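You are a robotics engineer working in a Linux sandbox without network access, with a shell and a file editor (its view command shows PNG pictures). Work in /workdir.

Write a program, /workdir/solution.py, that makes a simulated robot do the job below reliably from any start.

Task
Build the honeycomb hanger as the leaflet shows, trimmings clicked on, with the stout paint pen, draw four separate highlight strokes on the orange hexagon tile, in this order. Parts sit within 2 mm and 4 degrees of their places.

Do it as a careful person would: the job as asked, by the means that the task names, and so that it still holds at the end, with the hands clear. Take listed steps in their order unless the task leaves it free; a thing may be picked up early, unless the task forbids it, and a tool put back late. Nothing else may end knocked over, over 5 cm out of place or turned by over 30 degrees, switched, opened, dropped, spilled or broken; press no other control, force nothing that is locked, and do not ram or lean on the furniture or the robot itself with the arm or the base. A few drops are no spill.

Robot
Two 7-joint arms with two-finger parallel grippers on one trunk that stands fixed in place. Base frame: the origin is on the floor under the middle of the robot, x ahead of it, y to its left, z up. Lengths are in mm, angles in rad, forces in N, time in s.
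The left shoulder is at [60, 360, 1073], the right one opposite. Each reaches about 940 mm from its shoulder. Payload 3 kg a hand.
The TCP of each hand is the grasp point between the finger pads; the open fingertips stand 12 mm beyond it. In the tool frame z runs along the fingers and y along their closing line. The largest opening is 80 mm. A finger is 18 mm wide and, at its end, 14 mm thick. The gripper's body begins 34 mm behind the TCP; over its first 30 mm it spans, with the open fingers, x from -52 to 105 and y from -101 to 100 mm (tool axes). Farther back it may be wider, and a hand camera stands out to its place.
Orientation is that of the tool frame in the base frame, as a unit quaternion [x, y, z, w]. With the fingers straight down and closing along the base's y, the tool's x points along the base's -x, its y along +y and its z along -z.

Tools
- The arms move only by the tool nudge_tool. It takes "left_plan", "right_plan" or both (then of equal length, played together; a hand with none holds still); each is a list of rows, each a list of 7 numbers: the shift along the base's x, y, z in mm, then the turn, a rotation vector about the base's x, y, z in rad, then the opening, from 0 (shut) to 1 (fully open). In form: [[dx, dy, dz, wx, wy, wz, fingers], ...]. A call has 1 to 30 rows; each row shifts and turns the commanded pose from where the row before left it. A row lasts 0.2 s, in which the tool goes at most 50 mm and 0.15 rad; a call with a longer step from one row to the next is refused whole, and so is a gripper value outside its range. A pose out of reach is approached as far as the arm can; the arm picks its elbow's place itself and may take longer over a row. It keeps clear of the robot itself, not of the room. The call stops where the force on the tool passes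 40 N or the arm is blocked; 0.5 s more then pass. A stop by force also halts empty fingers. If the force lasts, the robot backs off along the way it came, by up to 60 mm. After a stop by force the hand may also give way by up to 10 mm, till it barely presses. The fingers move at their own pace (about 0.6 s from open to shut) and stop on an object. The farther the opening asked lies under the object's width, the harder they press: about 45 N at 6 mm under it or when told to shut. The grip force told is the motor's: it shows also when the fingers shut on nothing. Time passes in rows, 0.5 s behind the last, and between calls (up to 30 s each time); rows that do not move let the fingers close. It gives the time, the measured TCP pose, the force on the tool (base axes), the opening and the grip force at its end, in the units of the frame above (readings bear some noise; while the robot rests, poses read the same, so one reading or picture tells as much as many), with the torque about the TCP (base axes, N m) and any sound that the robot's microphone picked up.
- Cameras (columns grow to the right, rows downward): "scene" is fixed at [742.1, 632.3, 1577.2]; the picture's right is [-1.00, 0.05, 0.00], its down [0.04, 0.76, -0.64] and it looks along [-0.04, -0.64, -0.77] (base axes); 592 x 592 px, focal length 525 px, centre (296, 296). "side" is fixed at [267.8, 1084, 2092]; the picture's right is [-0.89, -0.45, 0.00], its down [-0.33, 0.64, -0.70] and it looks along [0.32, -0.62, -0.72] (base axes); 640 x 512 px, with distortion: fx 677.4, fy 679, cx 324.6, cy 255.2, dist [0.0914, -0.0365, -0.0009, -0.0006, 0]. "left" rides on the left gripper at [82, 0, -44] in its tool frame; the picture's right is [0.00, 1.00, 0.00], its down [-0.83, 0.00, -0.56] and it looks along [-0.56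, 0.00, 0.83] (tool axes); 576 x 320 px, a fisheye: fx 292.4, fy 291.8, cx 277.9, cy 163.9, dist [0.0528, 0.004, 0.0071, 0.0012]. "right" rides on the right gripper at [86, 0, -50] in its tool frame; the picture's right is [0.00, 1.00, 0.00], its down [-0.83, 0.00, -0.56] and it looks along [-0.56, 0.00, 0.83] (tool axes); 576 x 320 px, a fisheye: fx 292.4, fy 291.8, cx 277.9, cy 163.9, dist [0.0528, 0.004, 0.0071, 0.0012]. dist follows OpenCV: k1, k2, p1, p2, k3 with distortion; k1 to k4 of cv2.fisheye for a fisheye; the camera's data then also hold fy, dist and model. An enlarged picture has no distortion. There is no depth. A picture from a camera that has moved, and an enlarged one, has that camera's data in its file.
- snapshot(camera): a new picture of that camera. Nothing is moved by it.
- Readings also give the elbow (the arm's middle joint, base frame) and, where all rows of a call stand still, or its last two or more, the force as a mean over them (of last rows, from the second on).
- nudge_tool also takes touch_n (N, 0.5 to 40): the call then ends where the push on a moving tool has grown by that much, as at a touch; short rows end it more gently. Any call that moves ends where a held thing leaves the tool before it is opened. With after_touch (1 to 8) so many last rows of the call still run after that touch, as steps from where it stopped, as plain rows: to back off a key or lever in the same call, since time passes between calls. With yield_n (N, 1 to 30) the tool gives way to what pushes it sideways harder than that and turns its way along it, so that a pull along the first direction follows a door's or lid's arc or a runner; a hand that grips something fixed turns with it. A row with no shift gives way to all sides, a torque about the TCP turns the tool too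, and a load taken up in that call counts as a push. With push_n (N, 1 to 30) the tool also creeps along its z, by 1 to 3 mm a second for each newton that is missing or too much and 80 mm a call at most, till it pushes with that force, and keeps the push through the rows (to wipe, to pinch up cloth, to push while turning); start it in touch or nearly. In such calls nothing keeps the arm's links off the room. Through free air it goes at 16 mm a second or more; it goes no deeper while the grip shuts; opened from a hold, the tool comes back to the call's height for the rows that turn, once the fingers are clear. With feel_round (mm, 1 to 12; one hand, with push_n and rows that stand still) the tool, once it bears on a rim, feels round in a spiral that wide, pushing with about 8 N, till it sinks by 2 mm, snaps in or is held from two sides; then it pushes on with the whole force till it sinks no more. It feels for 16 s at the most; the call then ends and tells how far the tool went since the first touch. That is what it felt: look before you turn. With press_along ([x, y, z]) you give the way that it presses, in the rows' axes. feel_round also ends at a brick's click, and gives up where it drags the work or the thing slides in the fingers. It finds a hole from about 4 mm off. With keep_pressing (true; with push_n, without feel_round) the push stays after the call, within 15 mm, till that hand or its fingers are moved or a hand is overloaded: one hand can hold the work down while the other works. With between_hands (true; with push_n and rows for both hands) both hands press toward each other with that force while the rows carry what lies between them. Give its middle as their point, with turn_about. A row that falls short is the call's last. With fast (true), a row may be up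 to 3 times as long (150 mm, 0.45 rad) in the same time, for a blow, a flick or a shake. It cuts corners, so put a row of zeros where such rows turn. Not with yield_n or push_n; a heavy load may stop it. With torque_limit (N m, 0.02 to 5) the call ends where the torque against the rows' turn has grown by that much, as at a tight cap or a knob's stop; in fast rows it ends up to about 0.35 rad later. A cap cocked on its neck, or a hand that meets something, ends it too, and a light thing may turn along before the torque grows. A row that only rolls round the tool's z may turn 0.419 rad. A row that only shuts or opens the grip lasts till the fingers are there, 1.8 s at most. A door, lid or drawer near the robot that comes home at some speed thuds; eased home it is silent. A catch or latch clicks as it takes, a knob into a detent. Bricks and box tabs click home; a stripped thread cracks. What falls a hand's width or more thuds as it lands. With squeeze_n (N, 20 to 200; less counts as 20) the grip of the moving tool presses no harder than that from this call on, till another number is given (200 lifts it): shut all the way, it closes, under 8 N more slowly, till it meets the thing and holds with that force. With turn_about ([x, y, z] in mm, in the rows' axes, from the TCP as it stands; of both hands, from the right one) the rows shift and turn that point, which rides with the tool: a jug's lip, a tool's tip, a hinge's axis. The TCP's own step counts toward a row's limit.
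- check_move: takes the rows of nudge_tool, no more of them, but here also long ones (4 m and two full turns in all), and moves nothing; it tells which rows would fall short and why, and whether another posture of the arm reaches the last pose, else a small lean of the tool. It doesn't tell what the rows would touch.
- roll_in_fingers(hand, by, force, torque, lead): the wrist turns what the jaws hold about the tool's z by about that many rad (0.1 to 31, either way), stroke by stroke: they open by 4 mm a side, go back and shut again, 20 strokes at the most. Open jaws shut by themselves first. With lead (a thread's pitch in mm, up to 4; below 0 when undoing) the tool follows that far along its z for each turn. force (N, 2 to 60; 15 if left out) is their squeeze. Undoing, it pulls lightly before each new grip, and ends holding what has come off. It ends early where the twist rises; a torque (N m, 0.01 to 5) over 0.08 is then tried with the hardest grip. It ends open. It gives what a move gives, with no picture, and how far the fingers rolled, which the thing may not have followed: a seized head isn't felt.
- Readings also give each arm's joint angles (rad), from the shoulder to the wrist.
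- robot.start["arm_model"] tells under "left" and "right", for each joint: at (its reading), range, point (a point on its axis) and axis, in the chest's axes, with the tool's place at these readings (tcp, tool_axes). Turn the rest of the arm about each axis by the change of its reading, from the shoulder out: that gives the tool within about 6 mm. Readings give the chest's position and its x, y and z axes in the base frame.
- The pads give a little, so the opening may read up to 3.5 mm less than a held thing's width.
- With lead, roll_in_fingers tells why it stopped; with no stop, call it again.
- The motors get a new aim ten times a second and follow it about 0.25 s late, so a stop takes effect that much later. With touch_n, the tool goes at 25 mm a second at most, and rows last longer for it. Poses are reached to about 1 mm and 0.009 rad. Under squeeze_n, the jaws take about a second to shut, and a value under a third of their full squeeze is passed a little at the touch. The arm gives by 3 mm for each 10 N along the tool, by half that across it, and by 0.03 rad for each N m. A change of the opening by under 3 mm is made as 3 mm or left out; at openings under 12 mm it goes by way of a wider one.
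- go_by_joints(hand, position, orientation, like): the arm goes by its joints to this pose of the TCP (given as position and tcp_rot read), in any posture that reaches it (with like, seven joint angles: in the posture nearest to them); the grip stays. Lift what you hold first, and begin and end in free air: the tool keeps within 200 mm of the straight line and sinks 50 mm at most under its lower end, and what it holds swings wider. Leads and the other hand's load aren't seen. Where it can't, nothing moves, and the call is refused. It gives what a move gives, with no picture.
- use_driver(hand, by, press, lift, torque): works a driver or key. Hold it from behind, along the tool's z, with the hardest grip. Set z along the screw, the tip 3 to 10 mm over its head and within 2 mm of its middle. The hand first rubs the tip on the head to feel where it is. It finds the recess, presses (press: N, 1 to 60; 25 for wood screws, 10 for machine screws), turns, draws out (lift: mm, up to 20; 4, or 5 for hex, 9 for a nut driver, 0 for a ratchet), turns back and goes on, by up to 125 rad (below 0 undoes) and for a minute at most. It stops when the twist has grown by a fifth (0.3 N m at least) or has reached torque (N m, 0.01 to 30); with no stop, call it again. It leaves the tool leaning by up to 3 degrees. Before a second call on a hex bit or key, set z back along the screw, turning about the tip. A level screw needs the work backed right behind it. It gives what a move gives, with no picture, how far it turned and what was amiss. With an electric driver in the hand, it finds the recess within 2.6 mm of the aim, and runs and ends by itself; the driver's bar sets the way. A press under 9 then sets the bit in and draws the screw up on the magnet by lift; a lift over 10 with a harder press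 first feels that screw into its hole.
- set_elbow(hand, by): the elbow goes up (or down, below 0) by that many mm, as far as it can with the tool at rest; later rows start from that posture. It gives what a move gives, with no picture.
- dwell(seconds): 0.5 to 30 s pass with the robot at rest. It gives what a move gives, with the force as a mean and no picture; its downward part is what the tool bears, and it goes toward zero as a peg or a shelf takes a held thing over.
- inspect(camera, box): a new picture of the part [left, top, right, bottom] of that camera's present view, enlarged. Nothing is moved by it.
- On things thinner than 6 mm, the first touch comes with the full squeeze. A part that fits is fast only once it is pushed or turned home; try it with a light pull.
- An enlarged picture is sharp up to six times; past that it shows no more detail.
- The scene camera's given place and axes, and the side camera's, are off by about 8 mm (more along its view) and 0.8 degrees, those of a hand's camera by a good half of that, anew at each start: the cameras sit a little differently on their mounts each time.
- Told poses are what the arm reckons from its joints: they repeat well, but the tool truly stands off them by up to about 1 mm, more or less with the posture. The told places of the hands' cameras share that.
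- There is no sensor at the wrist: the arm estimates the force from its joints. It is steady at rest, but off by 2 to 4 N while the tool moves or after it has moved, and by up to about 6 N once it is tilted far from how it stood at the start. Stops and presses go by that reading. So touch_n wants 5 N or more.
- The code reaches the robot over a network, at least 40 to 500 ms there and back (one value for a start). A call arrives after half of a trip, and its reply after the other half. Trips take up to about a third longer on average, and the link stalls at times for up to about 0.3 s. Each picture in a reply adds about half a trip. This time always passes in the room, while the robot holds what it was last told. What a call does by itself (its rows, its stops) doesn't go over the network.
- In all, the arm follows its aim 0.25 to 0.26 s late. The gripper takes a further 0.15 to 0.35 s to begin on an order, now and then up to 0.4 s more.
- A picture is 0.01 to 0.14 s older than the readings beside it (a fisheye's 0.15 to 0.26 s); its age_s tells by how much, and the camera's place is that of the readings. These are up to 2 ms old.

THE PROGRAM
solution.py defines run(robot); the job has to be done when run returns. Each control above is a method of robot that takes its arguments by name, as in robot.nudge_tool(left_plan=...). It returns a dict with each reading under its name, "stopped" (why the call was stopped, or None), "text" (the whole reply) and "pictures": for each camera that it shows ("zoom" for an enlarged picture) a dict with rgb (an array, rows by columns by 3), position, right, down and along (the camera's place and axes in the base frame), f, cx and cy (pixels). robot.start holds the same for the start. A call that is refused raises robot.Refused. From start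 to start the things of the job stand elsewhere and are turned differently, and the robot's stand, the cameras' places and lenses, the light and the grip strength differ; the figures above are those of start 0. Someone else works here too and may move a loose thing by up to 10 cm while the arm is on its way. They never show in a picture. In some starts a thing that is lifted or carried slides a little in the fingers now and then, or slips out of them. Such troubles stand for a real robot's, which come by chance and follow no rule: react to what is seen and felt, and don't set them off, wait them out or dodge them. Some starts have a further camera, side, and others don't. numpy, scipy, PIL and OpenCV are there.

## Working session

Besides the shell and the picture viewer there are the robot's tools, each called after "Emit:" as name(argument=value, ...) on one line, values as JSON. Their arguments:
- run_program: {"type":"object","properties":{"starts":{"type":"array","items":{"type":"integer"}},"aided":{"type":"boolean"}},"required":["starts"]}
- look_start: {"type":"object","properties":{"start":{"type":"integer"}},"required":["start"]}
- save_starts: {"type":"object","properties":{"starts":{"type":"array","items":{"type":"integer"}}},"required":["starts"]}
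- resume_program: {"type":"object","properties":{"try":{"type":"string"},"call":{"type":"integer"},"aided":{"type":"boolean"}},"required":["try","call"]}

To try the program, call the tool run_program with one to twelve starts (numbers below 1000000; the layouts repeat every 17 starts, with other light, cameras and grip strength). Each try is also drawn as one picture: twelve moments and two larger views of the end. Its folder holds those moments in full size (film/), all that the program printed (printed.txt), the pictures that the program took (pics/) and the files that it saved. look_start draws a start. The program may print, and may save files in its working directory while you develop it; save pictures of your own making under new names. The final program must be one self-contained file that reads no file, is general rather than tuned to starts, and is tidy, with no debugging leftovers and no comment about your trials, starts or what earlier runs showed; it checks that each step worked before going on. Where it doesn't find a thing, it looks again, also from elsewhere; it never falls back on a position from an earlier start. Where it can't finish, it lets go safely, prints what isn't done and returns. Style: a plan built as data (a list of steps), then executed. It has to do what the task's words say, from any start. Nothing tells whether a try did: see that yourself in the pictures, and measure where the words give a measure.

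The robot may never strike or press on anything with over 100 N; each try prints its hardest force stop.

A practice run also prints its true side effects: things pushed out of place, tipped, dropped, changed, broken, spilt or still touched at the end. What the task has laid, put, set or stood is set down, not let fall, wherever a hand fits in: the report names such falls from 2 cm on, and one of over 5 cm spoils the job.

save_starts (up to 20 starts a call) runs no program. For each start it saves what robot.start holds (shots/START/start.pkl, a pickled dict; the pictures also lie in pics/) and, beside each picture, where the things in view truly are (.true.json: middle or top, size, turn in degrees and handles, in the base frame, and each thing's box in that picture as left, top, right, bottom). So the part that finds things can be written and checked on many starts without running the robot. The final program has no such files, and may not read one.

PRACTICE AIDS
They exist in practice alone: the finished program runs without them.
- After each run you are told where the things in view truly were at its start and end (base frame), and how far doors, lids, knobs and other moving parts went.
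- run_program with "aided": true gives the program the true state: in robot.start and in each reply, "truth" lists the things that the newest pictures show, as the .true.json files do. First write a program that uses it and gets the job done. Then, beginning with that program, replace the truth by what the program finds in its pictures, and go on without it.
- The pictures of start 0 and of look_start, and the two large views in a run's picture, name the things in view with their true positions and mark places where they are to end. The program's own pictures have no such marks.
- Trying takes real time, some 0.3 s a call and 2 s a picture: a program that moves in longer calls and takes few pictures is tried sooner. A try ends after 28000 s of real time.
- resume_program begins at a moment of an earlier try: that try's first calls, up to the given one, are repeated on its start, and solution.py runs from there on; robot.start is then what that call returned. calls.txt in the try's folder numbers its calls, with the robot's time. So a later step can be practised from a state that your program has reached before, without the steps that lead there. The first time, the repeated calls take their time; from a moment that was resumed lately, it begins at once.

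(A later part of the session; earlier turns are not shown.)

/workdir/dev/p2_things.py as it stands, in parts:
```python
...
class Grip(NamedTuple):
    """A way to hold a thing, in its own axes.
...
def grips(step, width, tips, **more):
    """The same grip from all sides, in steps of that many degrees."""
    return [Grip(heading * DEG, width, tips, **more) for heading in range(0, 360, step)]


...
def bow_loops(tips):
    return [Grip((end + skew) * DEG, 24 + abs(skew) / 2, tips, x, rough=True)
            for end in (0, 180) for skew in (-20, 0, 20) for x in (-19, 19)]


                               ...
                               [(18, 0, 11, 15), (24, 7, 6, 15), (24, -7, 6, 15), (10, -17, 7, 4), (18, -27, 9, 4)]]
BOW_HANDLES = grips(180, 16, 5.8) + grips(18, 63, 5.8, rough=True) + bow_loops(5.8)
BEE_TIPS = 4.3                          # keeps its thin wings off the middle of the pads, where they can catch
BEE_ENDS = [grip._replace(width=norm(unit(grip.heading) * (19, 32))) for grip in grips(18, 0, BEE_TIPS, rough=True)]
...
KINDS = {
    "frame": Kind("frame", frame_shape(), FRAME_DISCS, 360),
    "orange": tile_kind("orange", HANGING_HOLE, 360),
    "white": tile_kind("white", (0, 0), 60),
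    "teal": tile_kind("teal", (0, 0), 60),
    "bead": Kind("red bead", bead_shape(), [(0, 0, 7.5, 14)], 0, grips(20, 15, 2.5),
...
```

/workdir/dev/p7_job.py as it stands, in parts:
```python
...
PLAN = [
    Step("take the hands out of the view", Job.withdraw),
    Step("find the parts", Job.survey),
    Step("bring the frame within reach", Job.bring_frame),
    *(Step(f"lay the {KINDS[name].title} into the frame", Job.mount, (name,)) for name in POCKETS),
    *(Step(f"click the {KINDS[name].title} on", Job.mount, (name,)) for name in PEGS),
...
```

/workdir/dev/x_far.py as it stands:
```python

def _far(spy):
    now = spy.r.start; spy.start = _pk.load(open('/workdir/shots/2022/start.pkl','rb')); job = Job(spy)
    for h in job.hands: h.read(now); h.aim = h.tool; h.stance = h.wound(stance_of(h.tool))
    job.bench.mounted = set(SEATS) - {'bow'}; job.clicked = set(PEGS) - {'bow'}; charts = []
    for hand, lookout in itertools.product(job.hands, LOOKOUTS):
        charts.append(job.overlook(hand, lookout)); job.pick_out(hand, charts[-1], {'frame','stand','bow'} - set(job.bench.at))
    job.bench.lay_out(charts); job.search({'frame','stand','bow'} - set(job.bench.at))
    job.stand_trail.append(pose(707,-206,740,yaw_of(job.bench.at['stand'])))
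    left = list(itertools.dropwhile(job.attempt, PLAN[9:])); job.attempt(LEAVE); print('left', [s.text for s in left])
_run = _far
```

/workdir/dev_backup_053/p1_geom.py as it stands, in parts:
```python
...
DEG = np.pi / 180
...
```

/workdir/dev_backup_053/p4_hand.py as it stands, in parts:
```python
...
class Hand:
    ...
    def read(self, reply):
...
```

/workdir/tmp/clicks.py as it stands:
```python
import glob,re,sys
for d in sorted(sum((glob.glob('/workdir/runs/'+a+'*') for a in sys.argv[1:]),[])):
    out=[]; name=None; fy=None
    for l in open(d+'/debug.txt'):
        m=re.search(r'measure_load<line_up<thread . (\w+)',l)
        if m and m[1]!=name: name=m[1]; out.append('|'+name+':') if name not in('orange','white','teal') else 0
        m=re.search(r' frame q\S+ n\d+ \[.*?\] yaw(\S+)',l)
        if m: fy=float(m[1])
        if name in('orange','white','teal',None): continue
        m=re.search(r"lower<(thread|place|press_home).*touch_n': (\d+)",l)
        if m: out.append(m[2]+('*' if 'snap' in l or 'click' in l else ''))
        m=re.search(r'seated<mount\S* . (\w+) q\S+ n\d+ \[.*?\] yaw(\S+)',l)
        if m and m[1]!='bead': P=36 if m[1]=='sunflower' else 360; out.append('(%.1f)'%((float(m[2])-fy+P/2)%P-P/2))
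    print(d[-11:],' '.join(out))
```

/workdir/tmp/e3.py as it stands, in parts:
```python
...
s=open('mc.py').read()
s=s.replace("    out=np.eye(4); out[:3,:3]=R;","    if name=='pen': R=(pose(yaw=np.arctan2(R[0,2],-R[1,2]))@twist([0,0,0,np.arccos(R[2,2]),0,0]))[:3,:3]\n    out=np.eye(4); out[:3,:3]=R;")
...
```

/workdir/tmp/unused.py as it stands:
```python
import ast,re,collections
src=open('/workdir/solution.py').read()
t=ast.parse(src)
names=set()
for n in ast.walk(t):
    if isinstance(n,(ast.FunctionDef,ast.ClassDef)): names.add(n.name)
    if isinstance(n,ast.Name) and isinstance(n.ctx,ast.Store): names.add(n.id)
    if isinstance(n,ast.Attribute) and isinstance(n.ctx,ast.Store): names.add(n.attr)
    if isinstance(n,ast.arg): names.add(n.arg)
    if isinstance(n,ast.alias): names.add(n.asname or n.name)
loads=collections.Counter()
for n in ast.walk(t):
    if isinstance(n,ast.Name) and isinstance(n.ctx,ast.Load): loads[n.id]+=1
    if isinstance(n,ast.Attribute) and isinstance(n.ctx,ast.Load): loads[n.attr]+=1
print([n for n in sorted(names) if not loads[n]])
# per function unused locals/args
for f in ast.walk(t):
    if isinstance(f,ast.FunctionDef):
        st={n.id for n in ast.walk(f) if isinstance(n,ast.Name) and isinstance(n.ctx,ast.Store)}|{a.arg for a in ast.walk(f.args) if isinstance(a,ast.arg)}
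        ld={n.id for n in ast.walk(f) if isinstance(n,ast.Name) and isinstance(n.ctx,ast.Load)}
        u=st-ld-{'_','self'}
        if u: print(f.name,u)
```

```bash
cd /workdir && cat tmp/ed.py && python3 - <<'E'
p='dev/p2_things.py'; s=open(p).read()
old="BOW_HANDLES = grips(180, 16, 5.8) + grips(18, 63, 5.8, rough=True) + bow_loops(5.8)\n"
new=("# The fingertips stay above the bow's tails, except at the ends of its loops, which are low.\n"
"BOW_ENDS = [Grip(turn * DEG, 63, 2.0 if abs(turn % 180 - 90) < 20 else 5.8, rough=True) for turn in range(0, 360, 18)]\n"
"BOW_HANDLES = grips(180, 16, 5.8) + BOW_ENDS + bow_loops(5.8)\n")
assert old in s; open(p,'w').write(s.replace(old,new))
E
awk 'length>120' dev/p*.py; dev/build.sh dev/dbg.py dev/x_far.py; cat dev/build.sh
```

```text
def sub(f,a,b,n=1):
    f='/workdir/dev/'+f; s=open(f).read(); assert s.count(a)>=1,(f,a); assert n!=1 or s.count(a)==1,(f,a,s.count(a)); open(f,'w').write(s.replace(a,b))
def span(f,a,b,new):
    f='/workdir/dev/'+f; s=open(f).read(); i=s.index(a); j=s.index(b,i) if b else len(s); open(f,'w').write(s[:i]+new+s[j:])
built 0.8475601673126221
#!/bin/bash
# usage: build.sh [extra files]
cd /workdir; cat dev/p[0-9]*_*.py "$@" | sed "s/@DROPS@/$(cat dev/drops.txt)/" > solution.py; python3 -c "import time;t=time.time();import solution;print('built',time.time()-t)"
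```

Emit:
resume_program(try="053_start2022", call=198, aided=true)

```text
start 2022: the program ran to its end; ended at 689 s after 158 calls; force stops 0; side effects: none; picture: runs/059_start2022/film.png
truly, at the start (base frame, mm): honeycomb frame middle [771.0, 68.0, 753.0], turned 2.0 degrees; teal hexagon tile middle [784.0, -407.0, 747.0], turned 106.0 degrees; orange hexagon tile middle [820.0, 255.0, 747.0], turned -13.0 degrees; white hexagon tile middle [649.0, 259.0, 747.0], turned -110.0 degrees; red bead middle [743.0, 229.0, 747.0], turned -46.0 degrees; small sunflower middle [738.0, -101.0, 747.0], turned 85.0 degrees; gingham bow middle [896.0, -174.0, 748.0], turned 124.0 degrees; resin bee middle [687.0, -95.0, 747.0], turned 79.0 degrees; stout paint pen middle [707.0, -205.0, 811.0], turned -82.0 degrees; pen stand middle [707.0, -206.0, 763.0], turned -82.0 degrees
truly, at the end (base frame, mm): honeycomb frame middle [666.0, 39.0, 753.0], turned 1.0 degrees; teal hexagon tile middle [607.0, 19.0, 753.0], turned 121.0 degrees; orange hexagon tile middle [667.0, -14.0, 753.0], turned 1.0 degrees; white hexagon tile middle [725.0, 21.0, 753.0], turned -119.0 degrees; red bead middle [667.0, 8.0, 767.0], turned -45.0 degrees; small sunflower middle [725.0, 21.0, 768.0], turned 109.0 degrees; gingham bow middle [666.0, 52.0, 768.0], turned 1.0 degrees; resin bee middle [607.0, 19.0, 768.0], turned 1.0 degrees; stout paint pen middle [707.0, -208.0, 812.0], turned -81.0 degrees; pen stand middle [707.0, -209.0, 763.0], turned -95.0 degrees
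@158 left []
```

```bash
cd /workdir && grep -n -A14 "MOVE bow" runs/059_start2022/debug.txt | cut -c1-200 | head -50
```

```text
25:   MOVE bow right heading195 Grip(heading=1.5707963267948966, width=63, tips=2.0, x=0.0, y=0.0, tilt=-0.6457718232379019, rough=True, bite=5.0) lift0 -> [ 785.   -225.    740.99]
26-#31 t492 travel<take<shift r 24r  -> [ 932.3 -225.9  822.4] [-165.4  -36.8] gap 75.4 0 F [ 1.2  1.1 -0.3]  
27-#32 L14 sight<take<shift r bow q0.91 n0 [ 933.1 -226.   740. ] yaw104.9 lean0.4 d1.0 err(fwd,left,up) [-0.37  0.04 -0.04] -0.1 0.1s
28-#33 t494 take<shift<_logged_shift r 1r  -> [ 932.7 -226.5  786.7] [-165.   -37.2] gap 75.4 0 F [ 0.2  1.7 -1.6]  
29-#34 t496 take<shift<_logged_shift r 9r {'touch_n': 10} -> [ 932.8 -226.2  756.4] [-165.   -37.2] gap 75.4 0 F [0.7 0.9 0. ]  
30-#35 L15 sight<take<shift r bow q0.90 n0 [ 933.4 -225.6  740.7] yaw104.9 lean0.3 d0.8 err(fwd,left,up) [-0.76 -0.22  0.66] -0.1 0.2s
31-#36 t499 grip<take<shift r 5r  -> [ 932.9 -226.2  756.7] [-165.   -37.1] gap 35.1 35 F [1.1 0.8 0.2]  
32-#37 t502 shift<_logged_shift<make_way r 11r  -> [ 785.3 -225.5  757.6] [-165.   -37.2] gap 35.1 36 F [ 2.4  1.5 -1.8]  
33-#38 t503 shift<_logged_shift<make_way r 2r  -> [ 785.3 -225.6  756.6] [-165.   -37.1] gap 35.1 36 F [ 1.8  1.2 -1.7]  
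34-#39 t505 grip<let_go<shift r 5r  -> [ 785.3 -225.6  756.6] [-165.   -37.1] gap 75.4 0 F [ 1.7  1.  -1.6]  
35-#40 t506 let_go<shift<_logged_shift r 6r  -> [ 785.1 -225.3  821.8] [-165.   -37.1] gap 75.4 0 F [ 1.   1.9 -1.6]  
36-#41 L16 sight<shift<_logged_shift r bow q0.84 n0 [ 785.9 -225.2  740. ] yaw105.1 lean0.8 d1.0 err(fwd,left,up) [-0.42 -0.71  0.04] 0.1 1.5s
37-#42 t509 travel<take<fetch r 3r  -> [ 785.2 -225.1  915.8] [-164.9  -37.1] gap 75.4 0 F [ 1.6  1.7 -1.3]  
38-#43 t513 travel<take<fetch r 18r  -> [ 786.8 -225.2  822. ] [105.  -0.] gap 29.2 0 F [-0.2  0.6  0.9]  
39-#44 L17 sight<take<fetch r bow q0.91 n0 [ 785.8 -224.8  739.3] yaw105.3 lean0.5 d0.9 err(fwd,left,up) [ 1.22 -0.38 -0.7 ] 0.3 0.3s
```

View /workdir/runs/059_start2022/film.png

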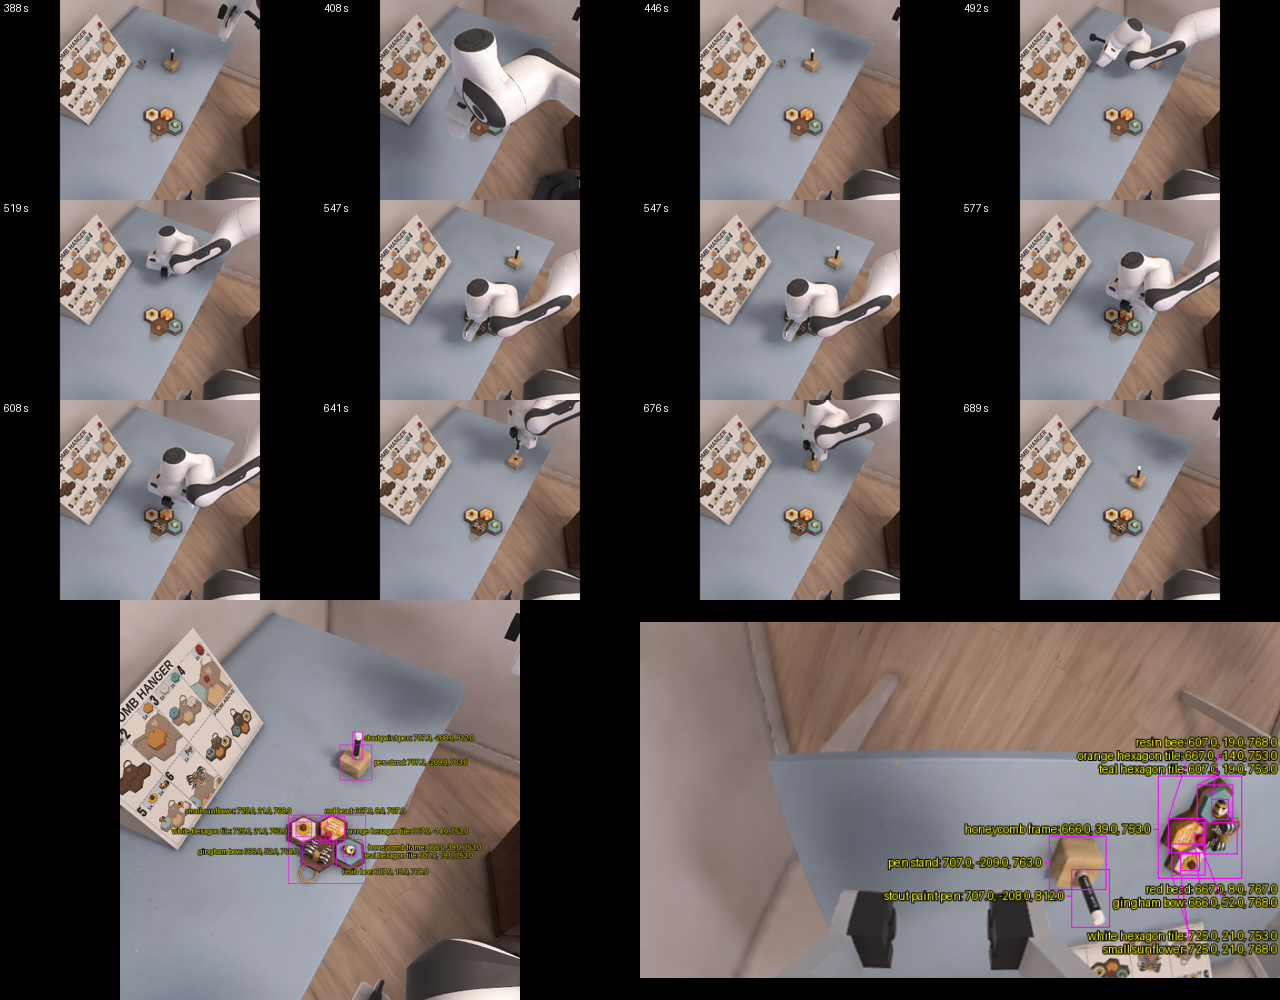

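```bash
cd /workdir && cat > dev/x_skew.py <<'E'

KINDS['bow'].handles = [g for g in KINDS['bow'].handles if not (g.width == 63 and abs(np.cos(g.heading)) < 0.01)]
PLAN[10:] = []
E
dev/build.sh dev/dbg.py dev/x_far.py dev/x_skew.py
```

```text
built 0.7946369647979736
```

Emit:
resume_program(try="053_start2022", call=198, aided=true)

```text
start 2022: the program ran to its end; ended at 558 s after 71 calls; force stops 0; side effects: none; picture: runs/060_start2022/film.png
truly, at the start (base frame, mm): honeycomb frame middle [771.0, 68.0, 753.0], turned 2.0 degrees; teal hexagon tile middle [784.0, -407.0, 747.0], turned 106.0 degrees; orange hexagon tile middle [820.0, 255.0, 747.0], turned -13.0 degrees; white hexagon tile middle [649.0, 259.0, 747.0], turned -110.0 degrees; red bead middle [743.0, 229.0, 747.0], turned -46.0 degrees; small sunflower middle [738.0, -101.0, 747.0], turned 85.0 degrees; gingham bow middle [896.0, -174.0, 748.0], turned 124.0 degrees; resin bee middle [687.0, -95.0, 747.0], turned 79.0 degrees; stout paint pen middle [707.0, -205.0, 811.0], turned -82.0 degrees; pen stand middle [707.0, -206.0, 763.0], turned -82.0 degrees
truly, at the end (base frame, mm): honeycomb frame middle [666.0, 38.0, 753.0], turned 1.0 degrees; teal hexagon tile middle [607.0, 18.0, 753.0], turned 121.0 degrees; orange hexagon tile middle [667.0, -14.0, 753.0], turned 1.0 degrees; white hexagon tile middle [725.0, 21.0, 753.0], turned -119.0 degrees; red bead middle [666.0, 8.0, 767.0], turned -45.0 degrees; small sunflower middle [725.0, 20.0, 768.0], turned 109.0 degrees; gingham bow middle [666.0, 52.0, 768.0], turned 1.0 degrees; resin bee middle [607.0, 18.0, 768.0], turned 1.0 degrees; stout paint pen middle [705.0, -389.0, 812.0], turned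 -82.0 degrees; pen stand middle [704.0, -390.0, 763.0], turned -96.0 degrees
@71 left []
```

```bash
cd /workdir && grep -n -A12 "MOVE bow" runs/060_start2022/debug.txt | cut -c1-200 | head -40; rm dev/x_skew.py; awk 'length>120' dev/p*.py; python3 tmp/unused.py; timeout 500 python3 tmp/plan1.py 2>&1 | tail -25 | cut -c1-200
```

```text
25:   MOVE bow right heading177 Grip(heading=1.2566370614359172, width=63, tips=2.0, x=0.0, y=0.0, tilt=-0.767944870877505, rough=True, bite=5.0) lift0 -> [ 785.  -225.   740.9]
26-#31 t496 travel<take<shift r 22r  -> [ 933.2 -226.1  821.9] [176.7 -44.1] gap 75.4 0 F [ 1.3  0.9 -0.6]  
27-#32 L14 sight<take<shift r bow q0.91 n0 [ 933.  -225.8  739.8] yaw104.8 lean0.6 d1.1 err(fwd,left,up) [-0.24 -0.21 -0.2 ] -0.2 0.2s
28-#33 t497 take<shift<_logged_shift r 1r  -> [ 932.9 -225.9  786.5] [176.7 -43.9] gap 75.4 0 F [ 0.7  1.7 -0.3]  
29-#34 t500 take<shift<_logged_shift r 9r {'touch_n': 10} -> [ 932.5 -225.5  756. ] [176.7 -43.9] gap 75.4 0 F [ 0.1  1.9 -0.3]  
30-#35 L15 sight<take<shift r bow q0.90 n0 [ 933.5 -225.4  740.6] yaw104.9 lean0.5 d1.1 err(fwd,left,up) [-0.75 -0.71  0.6 ] -0.1 0.2s
31-#36 t503 grip<take<shift r 5r  -> [ 932.5 -225.5  756.2] [176.7 -43.9] gap 37.8 35 F [ 0.1  2.2 -0.3]  
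32-#37 t505 shift<_logged_shift<make_way r 11r  -> [ 784.8 -225.5  756.2] [176.7 -43.9] gap 37.8 35 F [ 1.6  1.5 -0.6]  
33-#38 t506 shift<_logged_shift<make_way r 2r  -> [ 784.8 -225.   756.1] [176.7 -43.9] gap 37.8 35 F [ 1.2  1.6 -0.7]  
34-#39 t508 grip<let_go<shift r 5r  -> [ 784.8 -225.   756.1] [176.7 -43.9] gap 75.8 0 F [ 1.5  1.7 -0.6]  
35-#40 t510 let_go<shift<_logged_shift r 6r  -> [ 784.8 -225.   822. ] [176.7 -43.9] gap 75.8 0 F [ 0.3  1.7 -1.5]  
36-#41 L16 sight<shift<_logged_shift r bow q0.84 n0 [ 785.7 -224.9  740.1] yaw104.8 lean1.1 d0.8 err(fwd,left,up) [ 0.03 -1.12  0.11] -0.2 1.6s
37-#42 t513 travel<take<fetch r 3r  -> [ 784.6 -224.4  914.9] [176.7 -44.1] gap 75.8 0 F [ 0.4  1.5 -1.6]  
['_', '__class__', '__getattr__']
print {'k'}
_transplant {'lost', 'start', 'Refused'}
fn {'k'}
    frame[l h-62 t0 lift0] (825,133)->(680,-40) turn 0
    bow[r h7 t20 ROUGH lift0] (855,-157)->(785,-175) turn 0
    7.9s
12 near 549 sides [-687.  500.] leaflet [1014.   66.] -9 210
    frame[r h73 t0 lift0] (816,-99)->(665,-20) turn 0
    1.2s
13 near 547 sides [-633.  546.] leaflet [938. 165.] -7 205
    frame[l h-36 t0 lift0] (734,116)->(650,20) turn 0
    teal[r h-160 t-29 lift0] (884,-133)->(760,125) turn 0
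    3.2s
14 near 549 sides [-692.  487.] leaflet [979. -54.] 1 189
    bead[r h77 t0 lift0] (646,60)->(610,50) turn 0
    frame[l h-43 t20 lift0] (876,131)->(695,100) turn 0
    2.2s
15 near 549 sides [-648.  532.] leaflet [1012.  -18.] 1 225
    white[l h-54 t0 lift0] (671,-6)->(685,150) turn 0
    frame[l h-45 t20 lift0] (840,41)->(665,0) turn 0
    bee[l h-33 t20 lift0] (853,314)->(810,325) turn 0
    3.6s
16 near 547 sides [-643.  539.] leaflet [980.  -9.] 6 223
    frame[l h-58 t0 lift0] (771,48)->(665,20) turn 0
      carry teal high 92
    stand[r h57 t0 lift0] (707,-206)->(785,-296) turn 0
    bow[r h144 t-29 ROUGH lift0] (886,-181)->(785,-175) turn 0
    3.5s
```

```bash
cd /workdir && timeout 500 python3 tmp/plan1.py 2>&1 | grep -c FAIL; cat dev/drops.txt dev/resume.txt; dev/build.sh dev/dbg.py; df -h /workdir | tail -1
```

```text
0

built 0.4326212406158447
/dev/vda        252G   14G   69G  17% /
```

Emit:
run_program(starts=[2024,2025,2026,2027,2028,2029,2030,2031,2032,2033,2034,2035])

```text
start 2024: the program ran to its end; ended at 448 s after 279 calls; force stops 0; side effects: none; picture: runs/061_start2024/film.png
truly, at the start (base frame, mm): honeycomb frame middle [743.0, 27.0, 753.0], turned -82.0 degrees; teal hexagon tile middle [648.0, -302.0, 747.0], turned 93.0 degrees; orange hexagon tile middle [692.0, 266.0, 747.0], turned 164.0 degrees; white hexagon tile middle [761.0, 362.0, 747.0], turned 64.0 degrees; red bead middle [718.0, 190.0, 747.0], turned -65.0 degrees; small sunflower middle [790.0, -200.0, 747.0], turned 29.0 degrees; gingham bow middle [702.0, -134.0, 748.0], turned 16.0 degrees; resin bee middle [823.0, 241.0, 747.0], turned 120.0 degrees; stout paint pen middle [816.0, -307.0, 811.0], turned -78.0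 degrees; pen stand middle [816.0, -308.0, 763.0], turned -78.0 degrees
truly, at the end (base frame, mm): honeycomb frame middle [699.0, 22.0, 753.0], turned -81.0 degrees; teal hexagon tile middle [672.0, 77.0, 753.0], turned 98.0 degrees; orange hexagon tile middle [647.0, 13.0, 753.0], turned -81.0 degrees; white hexagon tile middle [690.0, -39.0, 753.0], turned 39.0 degrees; red bead middle [669.0, 17.0, 767.0], turned -67.0 degrees; small sunflower middle [689.0, -40.0, 768.0], turned 27.0 degrees; gingham bow middle [713.0, 24.0, 768.0], turned -82.0 degrees; resin bee middle [672.0, 77.0, 768.0], turned -81.0 degrees; stout paint pen middle [817.0, -308.0, 812.0], turned -83.0 degrees
@279 done

start 2025: the program ran to its end; ended at 537 s after 321 calls; force stops 0; side effects: none; picture: runs/061_start2025/film.png
truly, at the start (base frame, mm): honeycomb frame middle [819.0, -61.0, 753.0], turned -97.0 degrees; teal hexagon tile middle [620.0, -8.0, 747.0], turned -45.0 degrees; orange hexagon tile middle [753.0, 400.0, 747.0], turned -147.0 degrees; white hexagon tile middle [601.0, 146.0, 747.0], turned -109.0 degrees; red bead middle [762.0, 266.0, 747.0], turned -141.0 degrees; small sunflower middle [697.0, 207.0, 747.0], turned -112.0 degrees; gingham bow middle [658.0, -138.0, 748.0], turned 22.0 degrees; resin bee middle [682.0, 296.0, 747.0], turned -14.0 degrees; stout paint pen middle [781.0, -257.0, 811.0], turned -129.0 degrees; pen stand middle [780.0, -257.0, 763.0], turned -129.0 degrees
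truly, at the end (base frame, mm): honeycomb frame middle [731.0, 59.0, 753.0], turned -97.0 degrees; teal hexagon tile middle [719.0, 120.0, 753.0], turned -97.0 degrees; orange hexagon tile middle [678.0, 65.0, 753.0], turned -97.0 degrees; white hexagon tile middle [705.0, 3.0, 753.0], turned -97.0 degrees; red bead middle [700.0, 63.0, 767.0], turned -136.0 degrees; small sunflower middle [705.0, 3.0, 768.0], turned -132.0 degrees; gingham bow middle [744.0, 58.0, 768.0], turned -97.0 degrees; resin bee middle [719.0, 120.0, 768.0], turned -97.0 degrees; stout paint pen middle [781.0, -257.0, 812.0], turned -134.0 degrees
@81 lay the teal tile into the frame: the left hand lost its hold
@82 the teal tile fell
@108 lay the teal tile into the frame: the left hand lost its hold
@110 the teal tile fell
@321 done

start 2026: the program ran to its end; ended at 618 s after 350 calls; force stops 0; side effects: none; picture: runs/061_start2026/film.png
truly, at the start (base frame, mm): honeycomb frame middle [822.0, -57.0, 753.0], turned -84.0 degrees; teal hexagon tile middle [762.0, -262.0, 747.0], turned 76.0 degrees; orange hexagon tile middle [682.0, 139.0, 747.0], turned -151.0 degrees; white hexagon tile middle [892.0, 159.0, 747.0], turned 109.0 degrees; red bead middle [630.0, -45.0, 747.0], turned 42.0 degrees; small sunflower middle [658.0, -259.0, 747.0], turned 66.0 degrees; gingham bow middle [849.0, -271.0, 748.0], turned 86.0 degrees; resin bee middle [644.0, -138.0, 747.0], turned 62.0 degrees; stout paint pen middle [822.0, -380.0, 811.0], turned -103.0 degrees; pen stand middle [821.0, -380.0, 763.0], turned -103.0 degrees
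truly, at the end (base frame, mm): honeycomb frame middle [717.0, -2.0, 753.0], turned -99.0 degrees; teal hexagon tile middle [708.0, 59.0, 753.0], turned 81.0 degrees; orange hexagon tile middle [665.0, 6.0, 753.0], turned -98.0 degrees; white hexagon tile middle [689.0, -57.0, 753.0], turned 82.0 degrees; red bead middle [687.0, 3.0, 767.0], turned 43.0 degrees; small sunflower middle [689.0, -57.0, 768.0], turned 81.0 degrees; gingham bow middle [730.0, -4.0, 768.0], turned -100.0 degrees; resin bee middle [708.0, 59.0, 768.0], turned -99.0 degrees; stout paint pen middle [823.0, -380.0, 812.0], turned -103.0 degrees
@74 lay the white tile into the frame: the left hand lost its hold
@76 the white tile fell
@120 lay the teal tile into the frame: the right hand lost its hold
@122 the teal tile fell
@350 done

start 2027: the program ran to its end; ended at 615 s after 339 calls; force stops 0; side effects: none; picture: runs/061_start2027/film.png
truly, at the start (base frame, mm): honeycomb frame middle [781.0, 107.0, 753.0], turned -2.0 degrees; teal hexagon tile middle [713.0, -60.0, 747.0], turned 51.0 degrees; orange hexagon tile middle [911.0, 321.0, 747.0], turned -70.0 degrees; white hexagon tile middle [725.0, 315.0, 747.0], turned -73.0 degrees; red bead middle [772.0, 498.0, 747.0], turned 178.0 degrees; small sunflower middle [862.0, -81.0, 747.0], turned -36.0 degrees; gingham bow middle [618.0, -61.0, 748.0], turned 0.0 degrees; resin bee middle [805.0, 359.0, 747.0], turned -53.0 degrees; stout paint pen middle [697.0, -262.0, 811.0], turned -109.0 degrees; pen stand middle [696.0, -262.0, 763.0], turned -109.0 degrees
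truly, at the end (base frame, mm): honeycomb frame middle [660.0, 78.0, 753.0], turned -15.0 degrees; teal hexagon tile middle [598.0, 74.0, 753.0], turned 45.0 degrees; orange hexagon tile middle [647.0, 26.0, 753.0], turned -15.0 degrees; white hexagon tile middle [712.0, 45.0, 753.0], turned -15.0 degrees; red bead middle [652.0, 48.0, 767.0], turned 124.0 degrees; small sunflower middle [712.0, 45.0, 768.0], turned -14.0 degrees; gingham bow middle [663.0, 91.0, 768.0], turned -15.0 degrees; resin bee middle [598.0, 74.0, 768.0], turned -14.0 degrees; stout paint pen middle [697.0, -261.0, 812.0], turned -104.0 degrees; pen stand middle [696.0, -262.0, 763.0], turned -109.0 degrees
truly, parts that move: top drawer tower drawer slides from 0 (shut) to 304 (open) mm: 0 at the start, 0 to 0 on the way, 0 at the end
@62 lay the orange tile into the frame: the left hand lost its hold
@63 the orange tile fell
@107 lay the white tile into the frame: the left hand lost its hold
@109 the white tile fell
@339 done

start 2028: the program ran to its end; ended at 694 s after 322 calls; force stops 0; side effects: none; picture: runs/061_start2028/film.png
truly, at the start (base frame, mm): honeycomb frame middle [821.0, -96.0, 753.0], turned -94.0 degrees; teal hexagon tile middle [703.0, -341.0, 747.0], turned -89.0 degrees; orange hexagon tile middle [774.0, 299.0, 747.0], turned 7.0 degrees; white hexagon tile middle [789.0, 80.0, 747.0], turned -27.0 degrees; red bead middle [858.0, 155.0, 747.0], turned -45.0 degrees; small sunflower middle [642.0, -170.0, 747.0], turned -40.0 degrees; gingham bow middle [650.0, -83.0, 748.0], turned 139.0 degrees; resin bee middle [631.0, 44.0, 747.0], turned -144.0 degrees; stout paint pen middle [866.0, -356.0, 811.0], turned -128.0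 degrees
truly, at the end (base frame, mm): honeycomb frame middle [718.0, -28.0, 753.0], turned -106.0 degrees; teal hexagon tile middle [716.0, 33.0, 753.0], turned -106.0 degrees; orange hexagon tile middle [667.0, -14.0, 753.0], turned -106.0 degrees; white hexagon tile middle [684.0, -79.0, 753.0], turned 14.0 degrees; red bead middle [689.0, -20.0, 767.0], turned -50.0 degrees; small sunflower middle [684.0, -80.0, 768.0], turned -35.0 degrees; gingham bow middle [731.0, -32.0, 768.0], turned -106.0 degrees; resin bee middle [716.0, 33.0, 768.0], turned -106.0 degrees; stout paint pen middle [867.0, -355.0, 812.0], turned -124.0 degrees
@322 done

start 2029: the program ran to its end; ended at 576 s after 309 calls; force stops 0; side effects: none; picture: runs/061_start2029/film.png
truly, at the start (base frame, mm): honeycomb frame middle [828.0, 84.0, 753.0], turned -83.0 degrees; teal hexagon tile middle [674.0, 3.0, 747.0], turned -180.0 degrees; orange hexagon tile middle [852.0, 272.0, 747.0], turned -73.0 degrees; white hexagon tile middle [635.0, 110.0, 747.0], turned -138.0 degrees; red bead middle [762.0, 275.0, 747.0], turned 2.0 degrees; small sunflower middle [757.0, -235.0, 747.0], turned 142.0 degrees; gingham bow middle [686.0, -96.0, 748.0], turned 62.0 degrees; resin bee middle [924.0, 377.0, 747.0], turned -63.0 degrees; stout paint pen middle [787.0, -325.0, 811.0], turned -127.0 degrees; pen stand middle [786.0, -326.0, 763.0], turned -127.0 degrees
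truly, at the end (base frame, mm): honeycomb frame middle [685.0, 163.0, 753.0], turned -83.0 degrees; teal hexagon tile middle [659.0, 220.0, 753.0], turned 157.0 degrees; orange hexagon tile middle [632.0, 156.0, 753.0], turned -83.0 degrees; white hexagon tile middle [674.0, 103.0, 753.0], turned -83.0 degrees; red bead middle [654.0, 159.0, 767.0], turned -1.0 degrees; small sunflower middle [674.0, 102.0, 768.0], turned 170.0 degrees; gingham bow middle [698.0, 165.0, 768.0], turned -82.0 degrees; resin bee middle [659.0, 220.0, 768.0], turned -83.0 degrees; stout paint pen middle [788.0, -326.0, 812.0], turned -122.0 degrees; pen stand middle [786.0, -326.0, 763.0], turned -127.0 degrees
truly, parts that move: top drawer tower drawer slides from 0 (shut) to 304 (open) mm: 0 at the start, 0 to 0 on the way, 0 at the end
@309 done

start 2030: the program ran to its end; ended at 475 s after 301 calls; force stops 0; side effects: none; picture: runs/061_start2030/film.png
truly, at the start (base frame, mm): honeycomb frame middle [825.0, 7.0, 753.0], turned 106.0 degrees; teal hexagon tile middle [710.0, -186.0, 747.0], turned -179.0 degrees; orange hexagon tile middle [678.0, 357.0, 747.0], turned 9.0 degrees; white hexagon tile middle [590.0, 174.0, 747.0], turned -35.0 degrees; red bead middle [628.0, 71.0, 747.0], turned 104.0 degrees; small sunflower middle [596.0, -50.0, 747.0], turned -125.0 degrees; gingham bow middle [681.0, -273.0, 748.0], turned 115.0 degrees; resin bee middle [712.0, 222.0, 747.0], turned -131.0 degrees; stout paint pen middle [832.0, -304.0, 811.0], turned -66.0 degrees; pen stand middle [831.0, -305.0, 763.0], turned -66.0 degrees
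truly, at the end (base frame, mm): honeycomb frame middle [696.0, 34.0, 753.0], turned 106.0 degrees; teal hexagon tile middle [730.0, -18.0, 753.0], turned 166.0 degrees; orange hexagon tile middle [747.0, 49.0, 753.0], turned 106.0 degrees; white hexagon tile middle [699.0, 96.0, 753.0], turned -14.0 degrees; red bead middle [726.0, 43.0, 767.0], turned 109.0 degrees; small sunflower middle [699.0, 96.0, 768.0], turned -110.0 degrees; gingham bow middle [683.0, 31.0, 768.0], turned 105.0 degrees; resin bee middle [730.0, -17.0, 768.0], turned 106.0 degrees; stout paint pen middle [832.0, -304.0, 812.0], turned -81.0 degrees
@301 done

start 2031: the program ran to its end; ended at 559 s after 352 calls; force stops 0; side effects: none; picture: runs/061_start2031/film.png
truly, at the start (base frame, mm): honeycomb frame middle [837.0, -68.0, 753.0], turned -85.0 degrees; teal hexagon tile middle [665.0, -336.0, 747.0], turned -167.0 degrees; orange hexagon tile middle [752.0, 300.0, 747.0], turned -167.0 degrees; white hexagon tile middle [757.0, 184.0, 747.0], turned 153.0 degrees; red bead middle [585.0, 131.0, 747.0], turned 169.0 degrees; small sunflower middle [612.0, -91.0, 747.0], turned 113.0 degrees; gingham bow middle [773.0, -497.0, 748.0], turned -57.0 degrees; resin bee middle [658.0, 18.0, 747.0], turned -129.0 degrees; stout paint pen middle [772.0, -359.0, 811.0], turned -102.0 degrees; pen stand middle [771.0, -359.0, 763.0], turned -102.0 degrees
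truly, at the end (base frame, mm): honeycomb frame middle [701.0, -16.0, 753.0], turned -85.0 degrees; teal hexagon tile middle [677.0, 41.0, 753.0], turned -145.0 degrees; orange hexagon tile middle [649.0, -21.0, 753.0], turned -84.0 degrees; white hexagon tile middle [688.0, -76.0, 753.0], turned 156.0 degrees; red bead middle [671.0, -18.0, 767.0], turned 164.0 degrees; small sunflower middle [688.0, -76.0, 768.0], turned 130.0 degrees; gingham bow middle [715.0, -14.0, 768.0], turned -86.0 degrees; resin bee middle [677.0, 41.0, 768.0], turned -84.0 degrees; stout paint pen middle [772.0, -359.0, 812.0], turned 150.0 degrees; pen stand middle [771.0, -360.0, 763.0], turned -102.0 degrees
@93 lay the teal tile into the frame: the right hand lost its hold
@94 the teal tile fell
@242 draw stroke 1: the right hand lost its hold
@243 the pen fell
@285 @JOINTS right [620.0, -300.0, 1090.2436271707852] -> [619.5, -299.9, 1090.2] [-0.054, 0.03, 0.164, 1.983, -0.005, 1.127, 0.115] None
@352 done

start 2032: the program ran to its end; ended at 556 s after 323 calls; force stops 1, the hardest at 40 N; side effects: none; picture: runs/061_start2032/film.png
truly, at the start (base frame, mm): honeycomb frame middle [734.0, 28.0, 753.0], turned -59.0 degrees; teal hexagon tile middle [851.0, -399.0, 747.0], turned -86.0 degrees; orange hexagon tile middle [608.0, 238.0, 747.0], turned -172.0 degrees; white hexagon tile middle [758.0, 362.0, 747.0], turned 123.0 degrees; red bead middle [740.0, 205.0, 747.0], turned 23.0 degrees; small sunflower middle [617.0, -218.0, 747.0], turned 85.0 degrees; gingham bow middle [922.0, -239.0, 748.0], turned 45.0 degrees; resin bee middle [641.0, 336.0, 747.0], turned -179.0 degrees; stout paint pen middle [748.0, -247.0, 811.0], turned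 -97.0 degrees; leaflet middle [1026.0, 56.0, 873.0], turned -91.0 degrees
truly, at the end (base frame, mm): honeycomb frame middle [682.0, 26.0, 753.0], turned -59.0 degrees; teal hexagon tile middle [636.0, 67.0, 753.0], turned -59.0 degrees; orange hexagon tile middle [637.0, -1.0, 753.0], turned -59.0 degrees; white hexagon tile middle [696.0, -34.0, 753.0], turned 121.0 degrees; red bead middle [656.0, 11.0, 767.0], turned 23.0 degrees; small sunflower middle [697.0, -34.0, 768.0], turned 84.0 degrees; gingham bow middle [694.0, 33.0, 768.0], turned -59.0 degrees; resin bee middle [636.0, 67.0, 768.0], turned -59.0 degrees; stout paint pen middle [749.0, -245.0, 812.0], turned -112.0 degrees; pen stand middle [747.0, -245.0, 763.0], turned -97.0 degrees
@323 done

start 2033: the program ran to its end; ended at 533 s after 324 calls; force stops 0; side effects: none; picture: runs/061_start2033/film.png
truly, at the start (base frame, mm): honeycomb frame middle [714.0, -55.0, 753.0], turned 123.0 degrees; teal hexagon tile middle [652.0, -351.0, 747.0], turned -162.0 degrees; orange hexagon tile middle [816.0, 357.0, 747.0], turned -153.0 degrees; white hexagon tile middle [793.0, 202.0, 747.0], turned -105.0 degrees; red bead middle [690.0, 213.0, 747.0], turned 160.0 degrees; small sunflower middle [791.0, -305.0, 747.0], turned 104.0 degrees; gingham bow middle [897.0, -88.0, 748.0], turned -17.0 degrees; resin bee middle [677.0, 164.0, 747.0], turned 169.0 degrees; stout paint pen middle [792.0, -377.0, 811.0], turned -95.0 degrees; pen stand middle [791.0, -378.0, 763.0], turned -95.0 degrees
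truly, at the end (base frame, mm): honeycomb frame middle [653.0, -9.0, 753.0], turned 124.0 degrees; teal hexagon tile middle [701.0, -48.0, 753.0], turned -176.0 degrees; orange hexagon tile middle [697.0, 20.0, 753.0], turned 124.0 degrees; white hexagon tile middle [637.0, 50.0, 753.0], turned -116.0 degrees; red bead middle [679.0, 8.0, 767.0], turned 163.0 degrees; small sunflower middle [636.0, 50.0, 768.0], turned 160.0 degrees; gingham bow middle [642.0, -17.0, 768.0], turned 123.0 degrees; resin bee middle [702.0, -48.0, 768.0], turned 123.0 degrees; stout paint pen middle [793.0, -377.0, 812.0], turned -99.0 degrees; pen stand middle [791.0, -378.0, 763.0], turned -94.0 degrees
truly, parts that move: top drawer tower drawer slides from 0 (shut) to 304 (open) mm: 0 at the start, 0 to 0 on the way, 0 at the end; second drawer tower drawer slides from 0 (shut) to 304 (open) mm: 0 at the start, 0 to 0 on the way, 0 at the end
@324 done

start 2034: the program ran to its end; ended at 683 s after 379 calls; force stops 0; side effects: none; picture: runs/061_start2034/film.png
truly, at the start (base frame, mm): honeycomb frame middle [826.0, 153.0, 753.0], turned -2.0 degrees; teal hexagon tile middle [644.0, -283.0, 747.0], turned 54.0 degrees; orange hexagon tile middle [703.0, 447.0, 747.0], turned -77.0 degrees; white hexagon tile middle [634.0, 100.0, 747.0], turned 72.0 degrees; red bead middle [665.0, 204.0, 747.0], turned -89.0 degrees; small sunflower middle [747.0, 17.0, 747.0], turned 17.0 degrees; gingham bow middle [867.0, -160.0, 748.0], turned 80.0 degrees; resin bee middle [803.0, 300.0, 747.0], turned 95.0 degrees; stout paint pen middle [859.0, -332.0, 811.0], turned -68.0 degrees; pen stand middle [859.0, -333.0, 763.0], turned -68.0 degrees
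truly, at the end (base frame, mm): honeycomb frame middle [713.0, 139.0, 753.0], turned -1.0 degrees; teal hexagon tile middle [654.0, 120.0, 753.0], turned 119.0 degrees; orange hexagon tile middle [712.0, 86.0, 753.0], turned -1.0 degrees; white hexagon tile middle [771.0, 119.0, 753.0], turned 59.0 degrees; red bead middle [712.0, 108.0, 767.0], turned -90.0 degrees; small sunflower middle [771.0, 119.0, 768.0], turned 35.0 degrees; gingham bow middle [713.0, 152.0, 768.0], turned -1.0 degrees; resin bee middle [653.0, 121.0, 768.0], turned -1.0 degrees; stout paint pen middle [861.0, -332.0, 812.0], turned 59.0 degrees
@114 lay the teal tile into the frame: the right hand lost its hold
@115 the teal tile fell
@128 lay the teal tile into the frame: the right hand lost its hold
@129 the teal tile fell
@281 draw stroke 1: the right hand lost its hold
@282 the pen fell
@379 done

start 2035: the program ran to its end; ended at 471 s after 271 calls; force stops 0; side effects: none; picture: runs/061_start2035/film.png
truly, at the start (base frame, mm): honeycomb frame middle [812.0, -81.0, 753.0], turned 14.0 degrees; teal hexagon tile middle [768.0, -273.0, 747.0], turned -173.0 degrees; orange hexagon tile middle [823.0, 304.0, 747.0], turned 94.0 degrees; white hexagon tile middle [805.0, 198.0, 747.0], turned -50.0 degrees; red bead middle [587.0, -93.0, 747.0], turned 28.0 degrees; small sunflower middle [607.0, -159.0, 747.0], turned 164.0 degrees; gingham bow middle [659.0, 147.0, 748.0], turned -93.0 degrees; resin bee middle [610.0, 236.0, 747.0], turned -117.0 degrees; stout paint pen middle [828.0, -373.0, 811.0], turned -55.0 degrees; pen stand middle [827.0, -374.0, 763.0], turned -55.0 degrees
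truly, at the end (base frame, mm): honeycomb frame middle [664.0, -2.0, 753.0], turned 14.0 degrees; teal hexagon tile middle [612.0, -34.0, 753.0], turned 134.0 degrees; orange hexagon tile middle [678.0, -53.0, 753.0], turned 15.0 degrees; white hexagon tile middle [726.0, -5.0, 753.0], turned -45.0 degrees; red bead middle [672.0, -32.0, 767.0], turned 22.0 degrees; small sunflower middle [726.0, -5.0, 768.0], turned 159.0 degrees; gingham bow middle [661.0, 11.0, 768.0], turned 15.0 degrees; resin bee middle [612.0, -35.0, 768.0], turned 15.0 degrees; stout paint pen middle [828.0, -372.0, 812.0], turned -34.0 degrees
@271 done
```

```bash
cd /workdir && cat tmp/ends.py && python3 tmp/ends.py 061 && python3 tmp/clicks.py 061 | tail -30
```

```text
"""ends.py PREFIX...: the last view of the tile in each run, laid flat, side by side."""
from c2 import *
import sys
ims=[]
for d in sorted(sum((glob.glob('/workdir/runs/'+a+'*') for a in sys.argv[1:]),[])):
    run=os.path.basename(d); L,T=runlog(run); es=[e for e in L if e['tag'].startswith('picture<view_tile')]
    if not es: continue
    v,e=view_at(run,es[-1]['call']); P=e['pose']
    y,x=np.mgrid[36:-36:-.24,-36:36:.24]; im=v.sample(v.rgb,v.pixels(apply(P,np.dstack([x,y,0*x+14]))))[...,::-1].copy()
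    cv2.putText(im,run[4:],(3,14),0,.5,(255,0,0),2); ims.append(im)
save(ims,4 if len(ims)>6 else 3)
1_start2024 |bead: 8 32* |sunflower: 8 32* |bee: 8 8 32* |bow: 8*
1_start2025 |bead: 8 32* |sunflower: 8 32* |bee: 8 32* |bow: 8 32*
1_start2026 |bead: 8 32* |sunflower: 8 32* |bee: 8 8 32* |bow: 8 32*
1_start2027 |bead: 8 32* |sunflower: 8 32* |bee: 8 32* |bow: 8 32*
1_start2028 |bead: 8 32* |sunflower: 8 32* |bee: 8 32* |bow: 8 32*
1_start2029 |bead: 8 32* |sunflower: 8 32* |bee: 8 32* |bow: 8 32*
1_start2030 |bead: 8 32* |sunflower: 8 32* |bee: 8 8 32* |bow: 8 32*
1_start2031 |bead: 8 32* |sunflower: 8 32* |bee: 8 32* |bow: 8 32*
1_start2032 |bead: 8 32* |sunflower: 8 32* |bee: 8 8 32* |bow: 8*
1_start2033 |bead: 8 32* |sunflower: 8 32* |bee: 8 32* |bow: 8 32*
1_start2034 |bead: 8 32* |sunflower: 8 32* |bee: 8 32* |bow: 8 32*
1_start2035 |bead: 8 32* |sunflower: 8 32* |bee: 8 32* |bow: 8 32*
```

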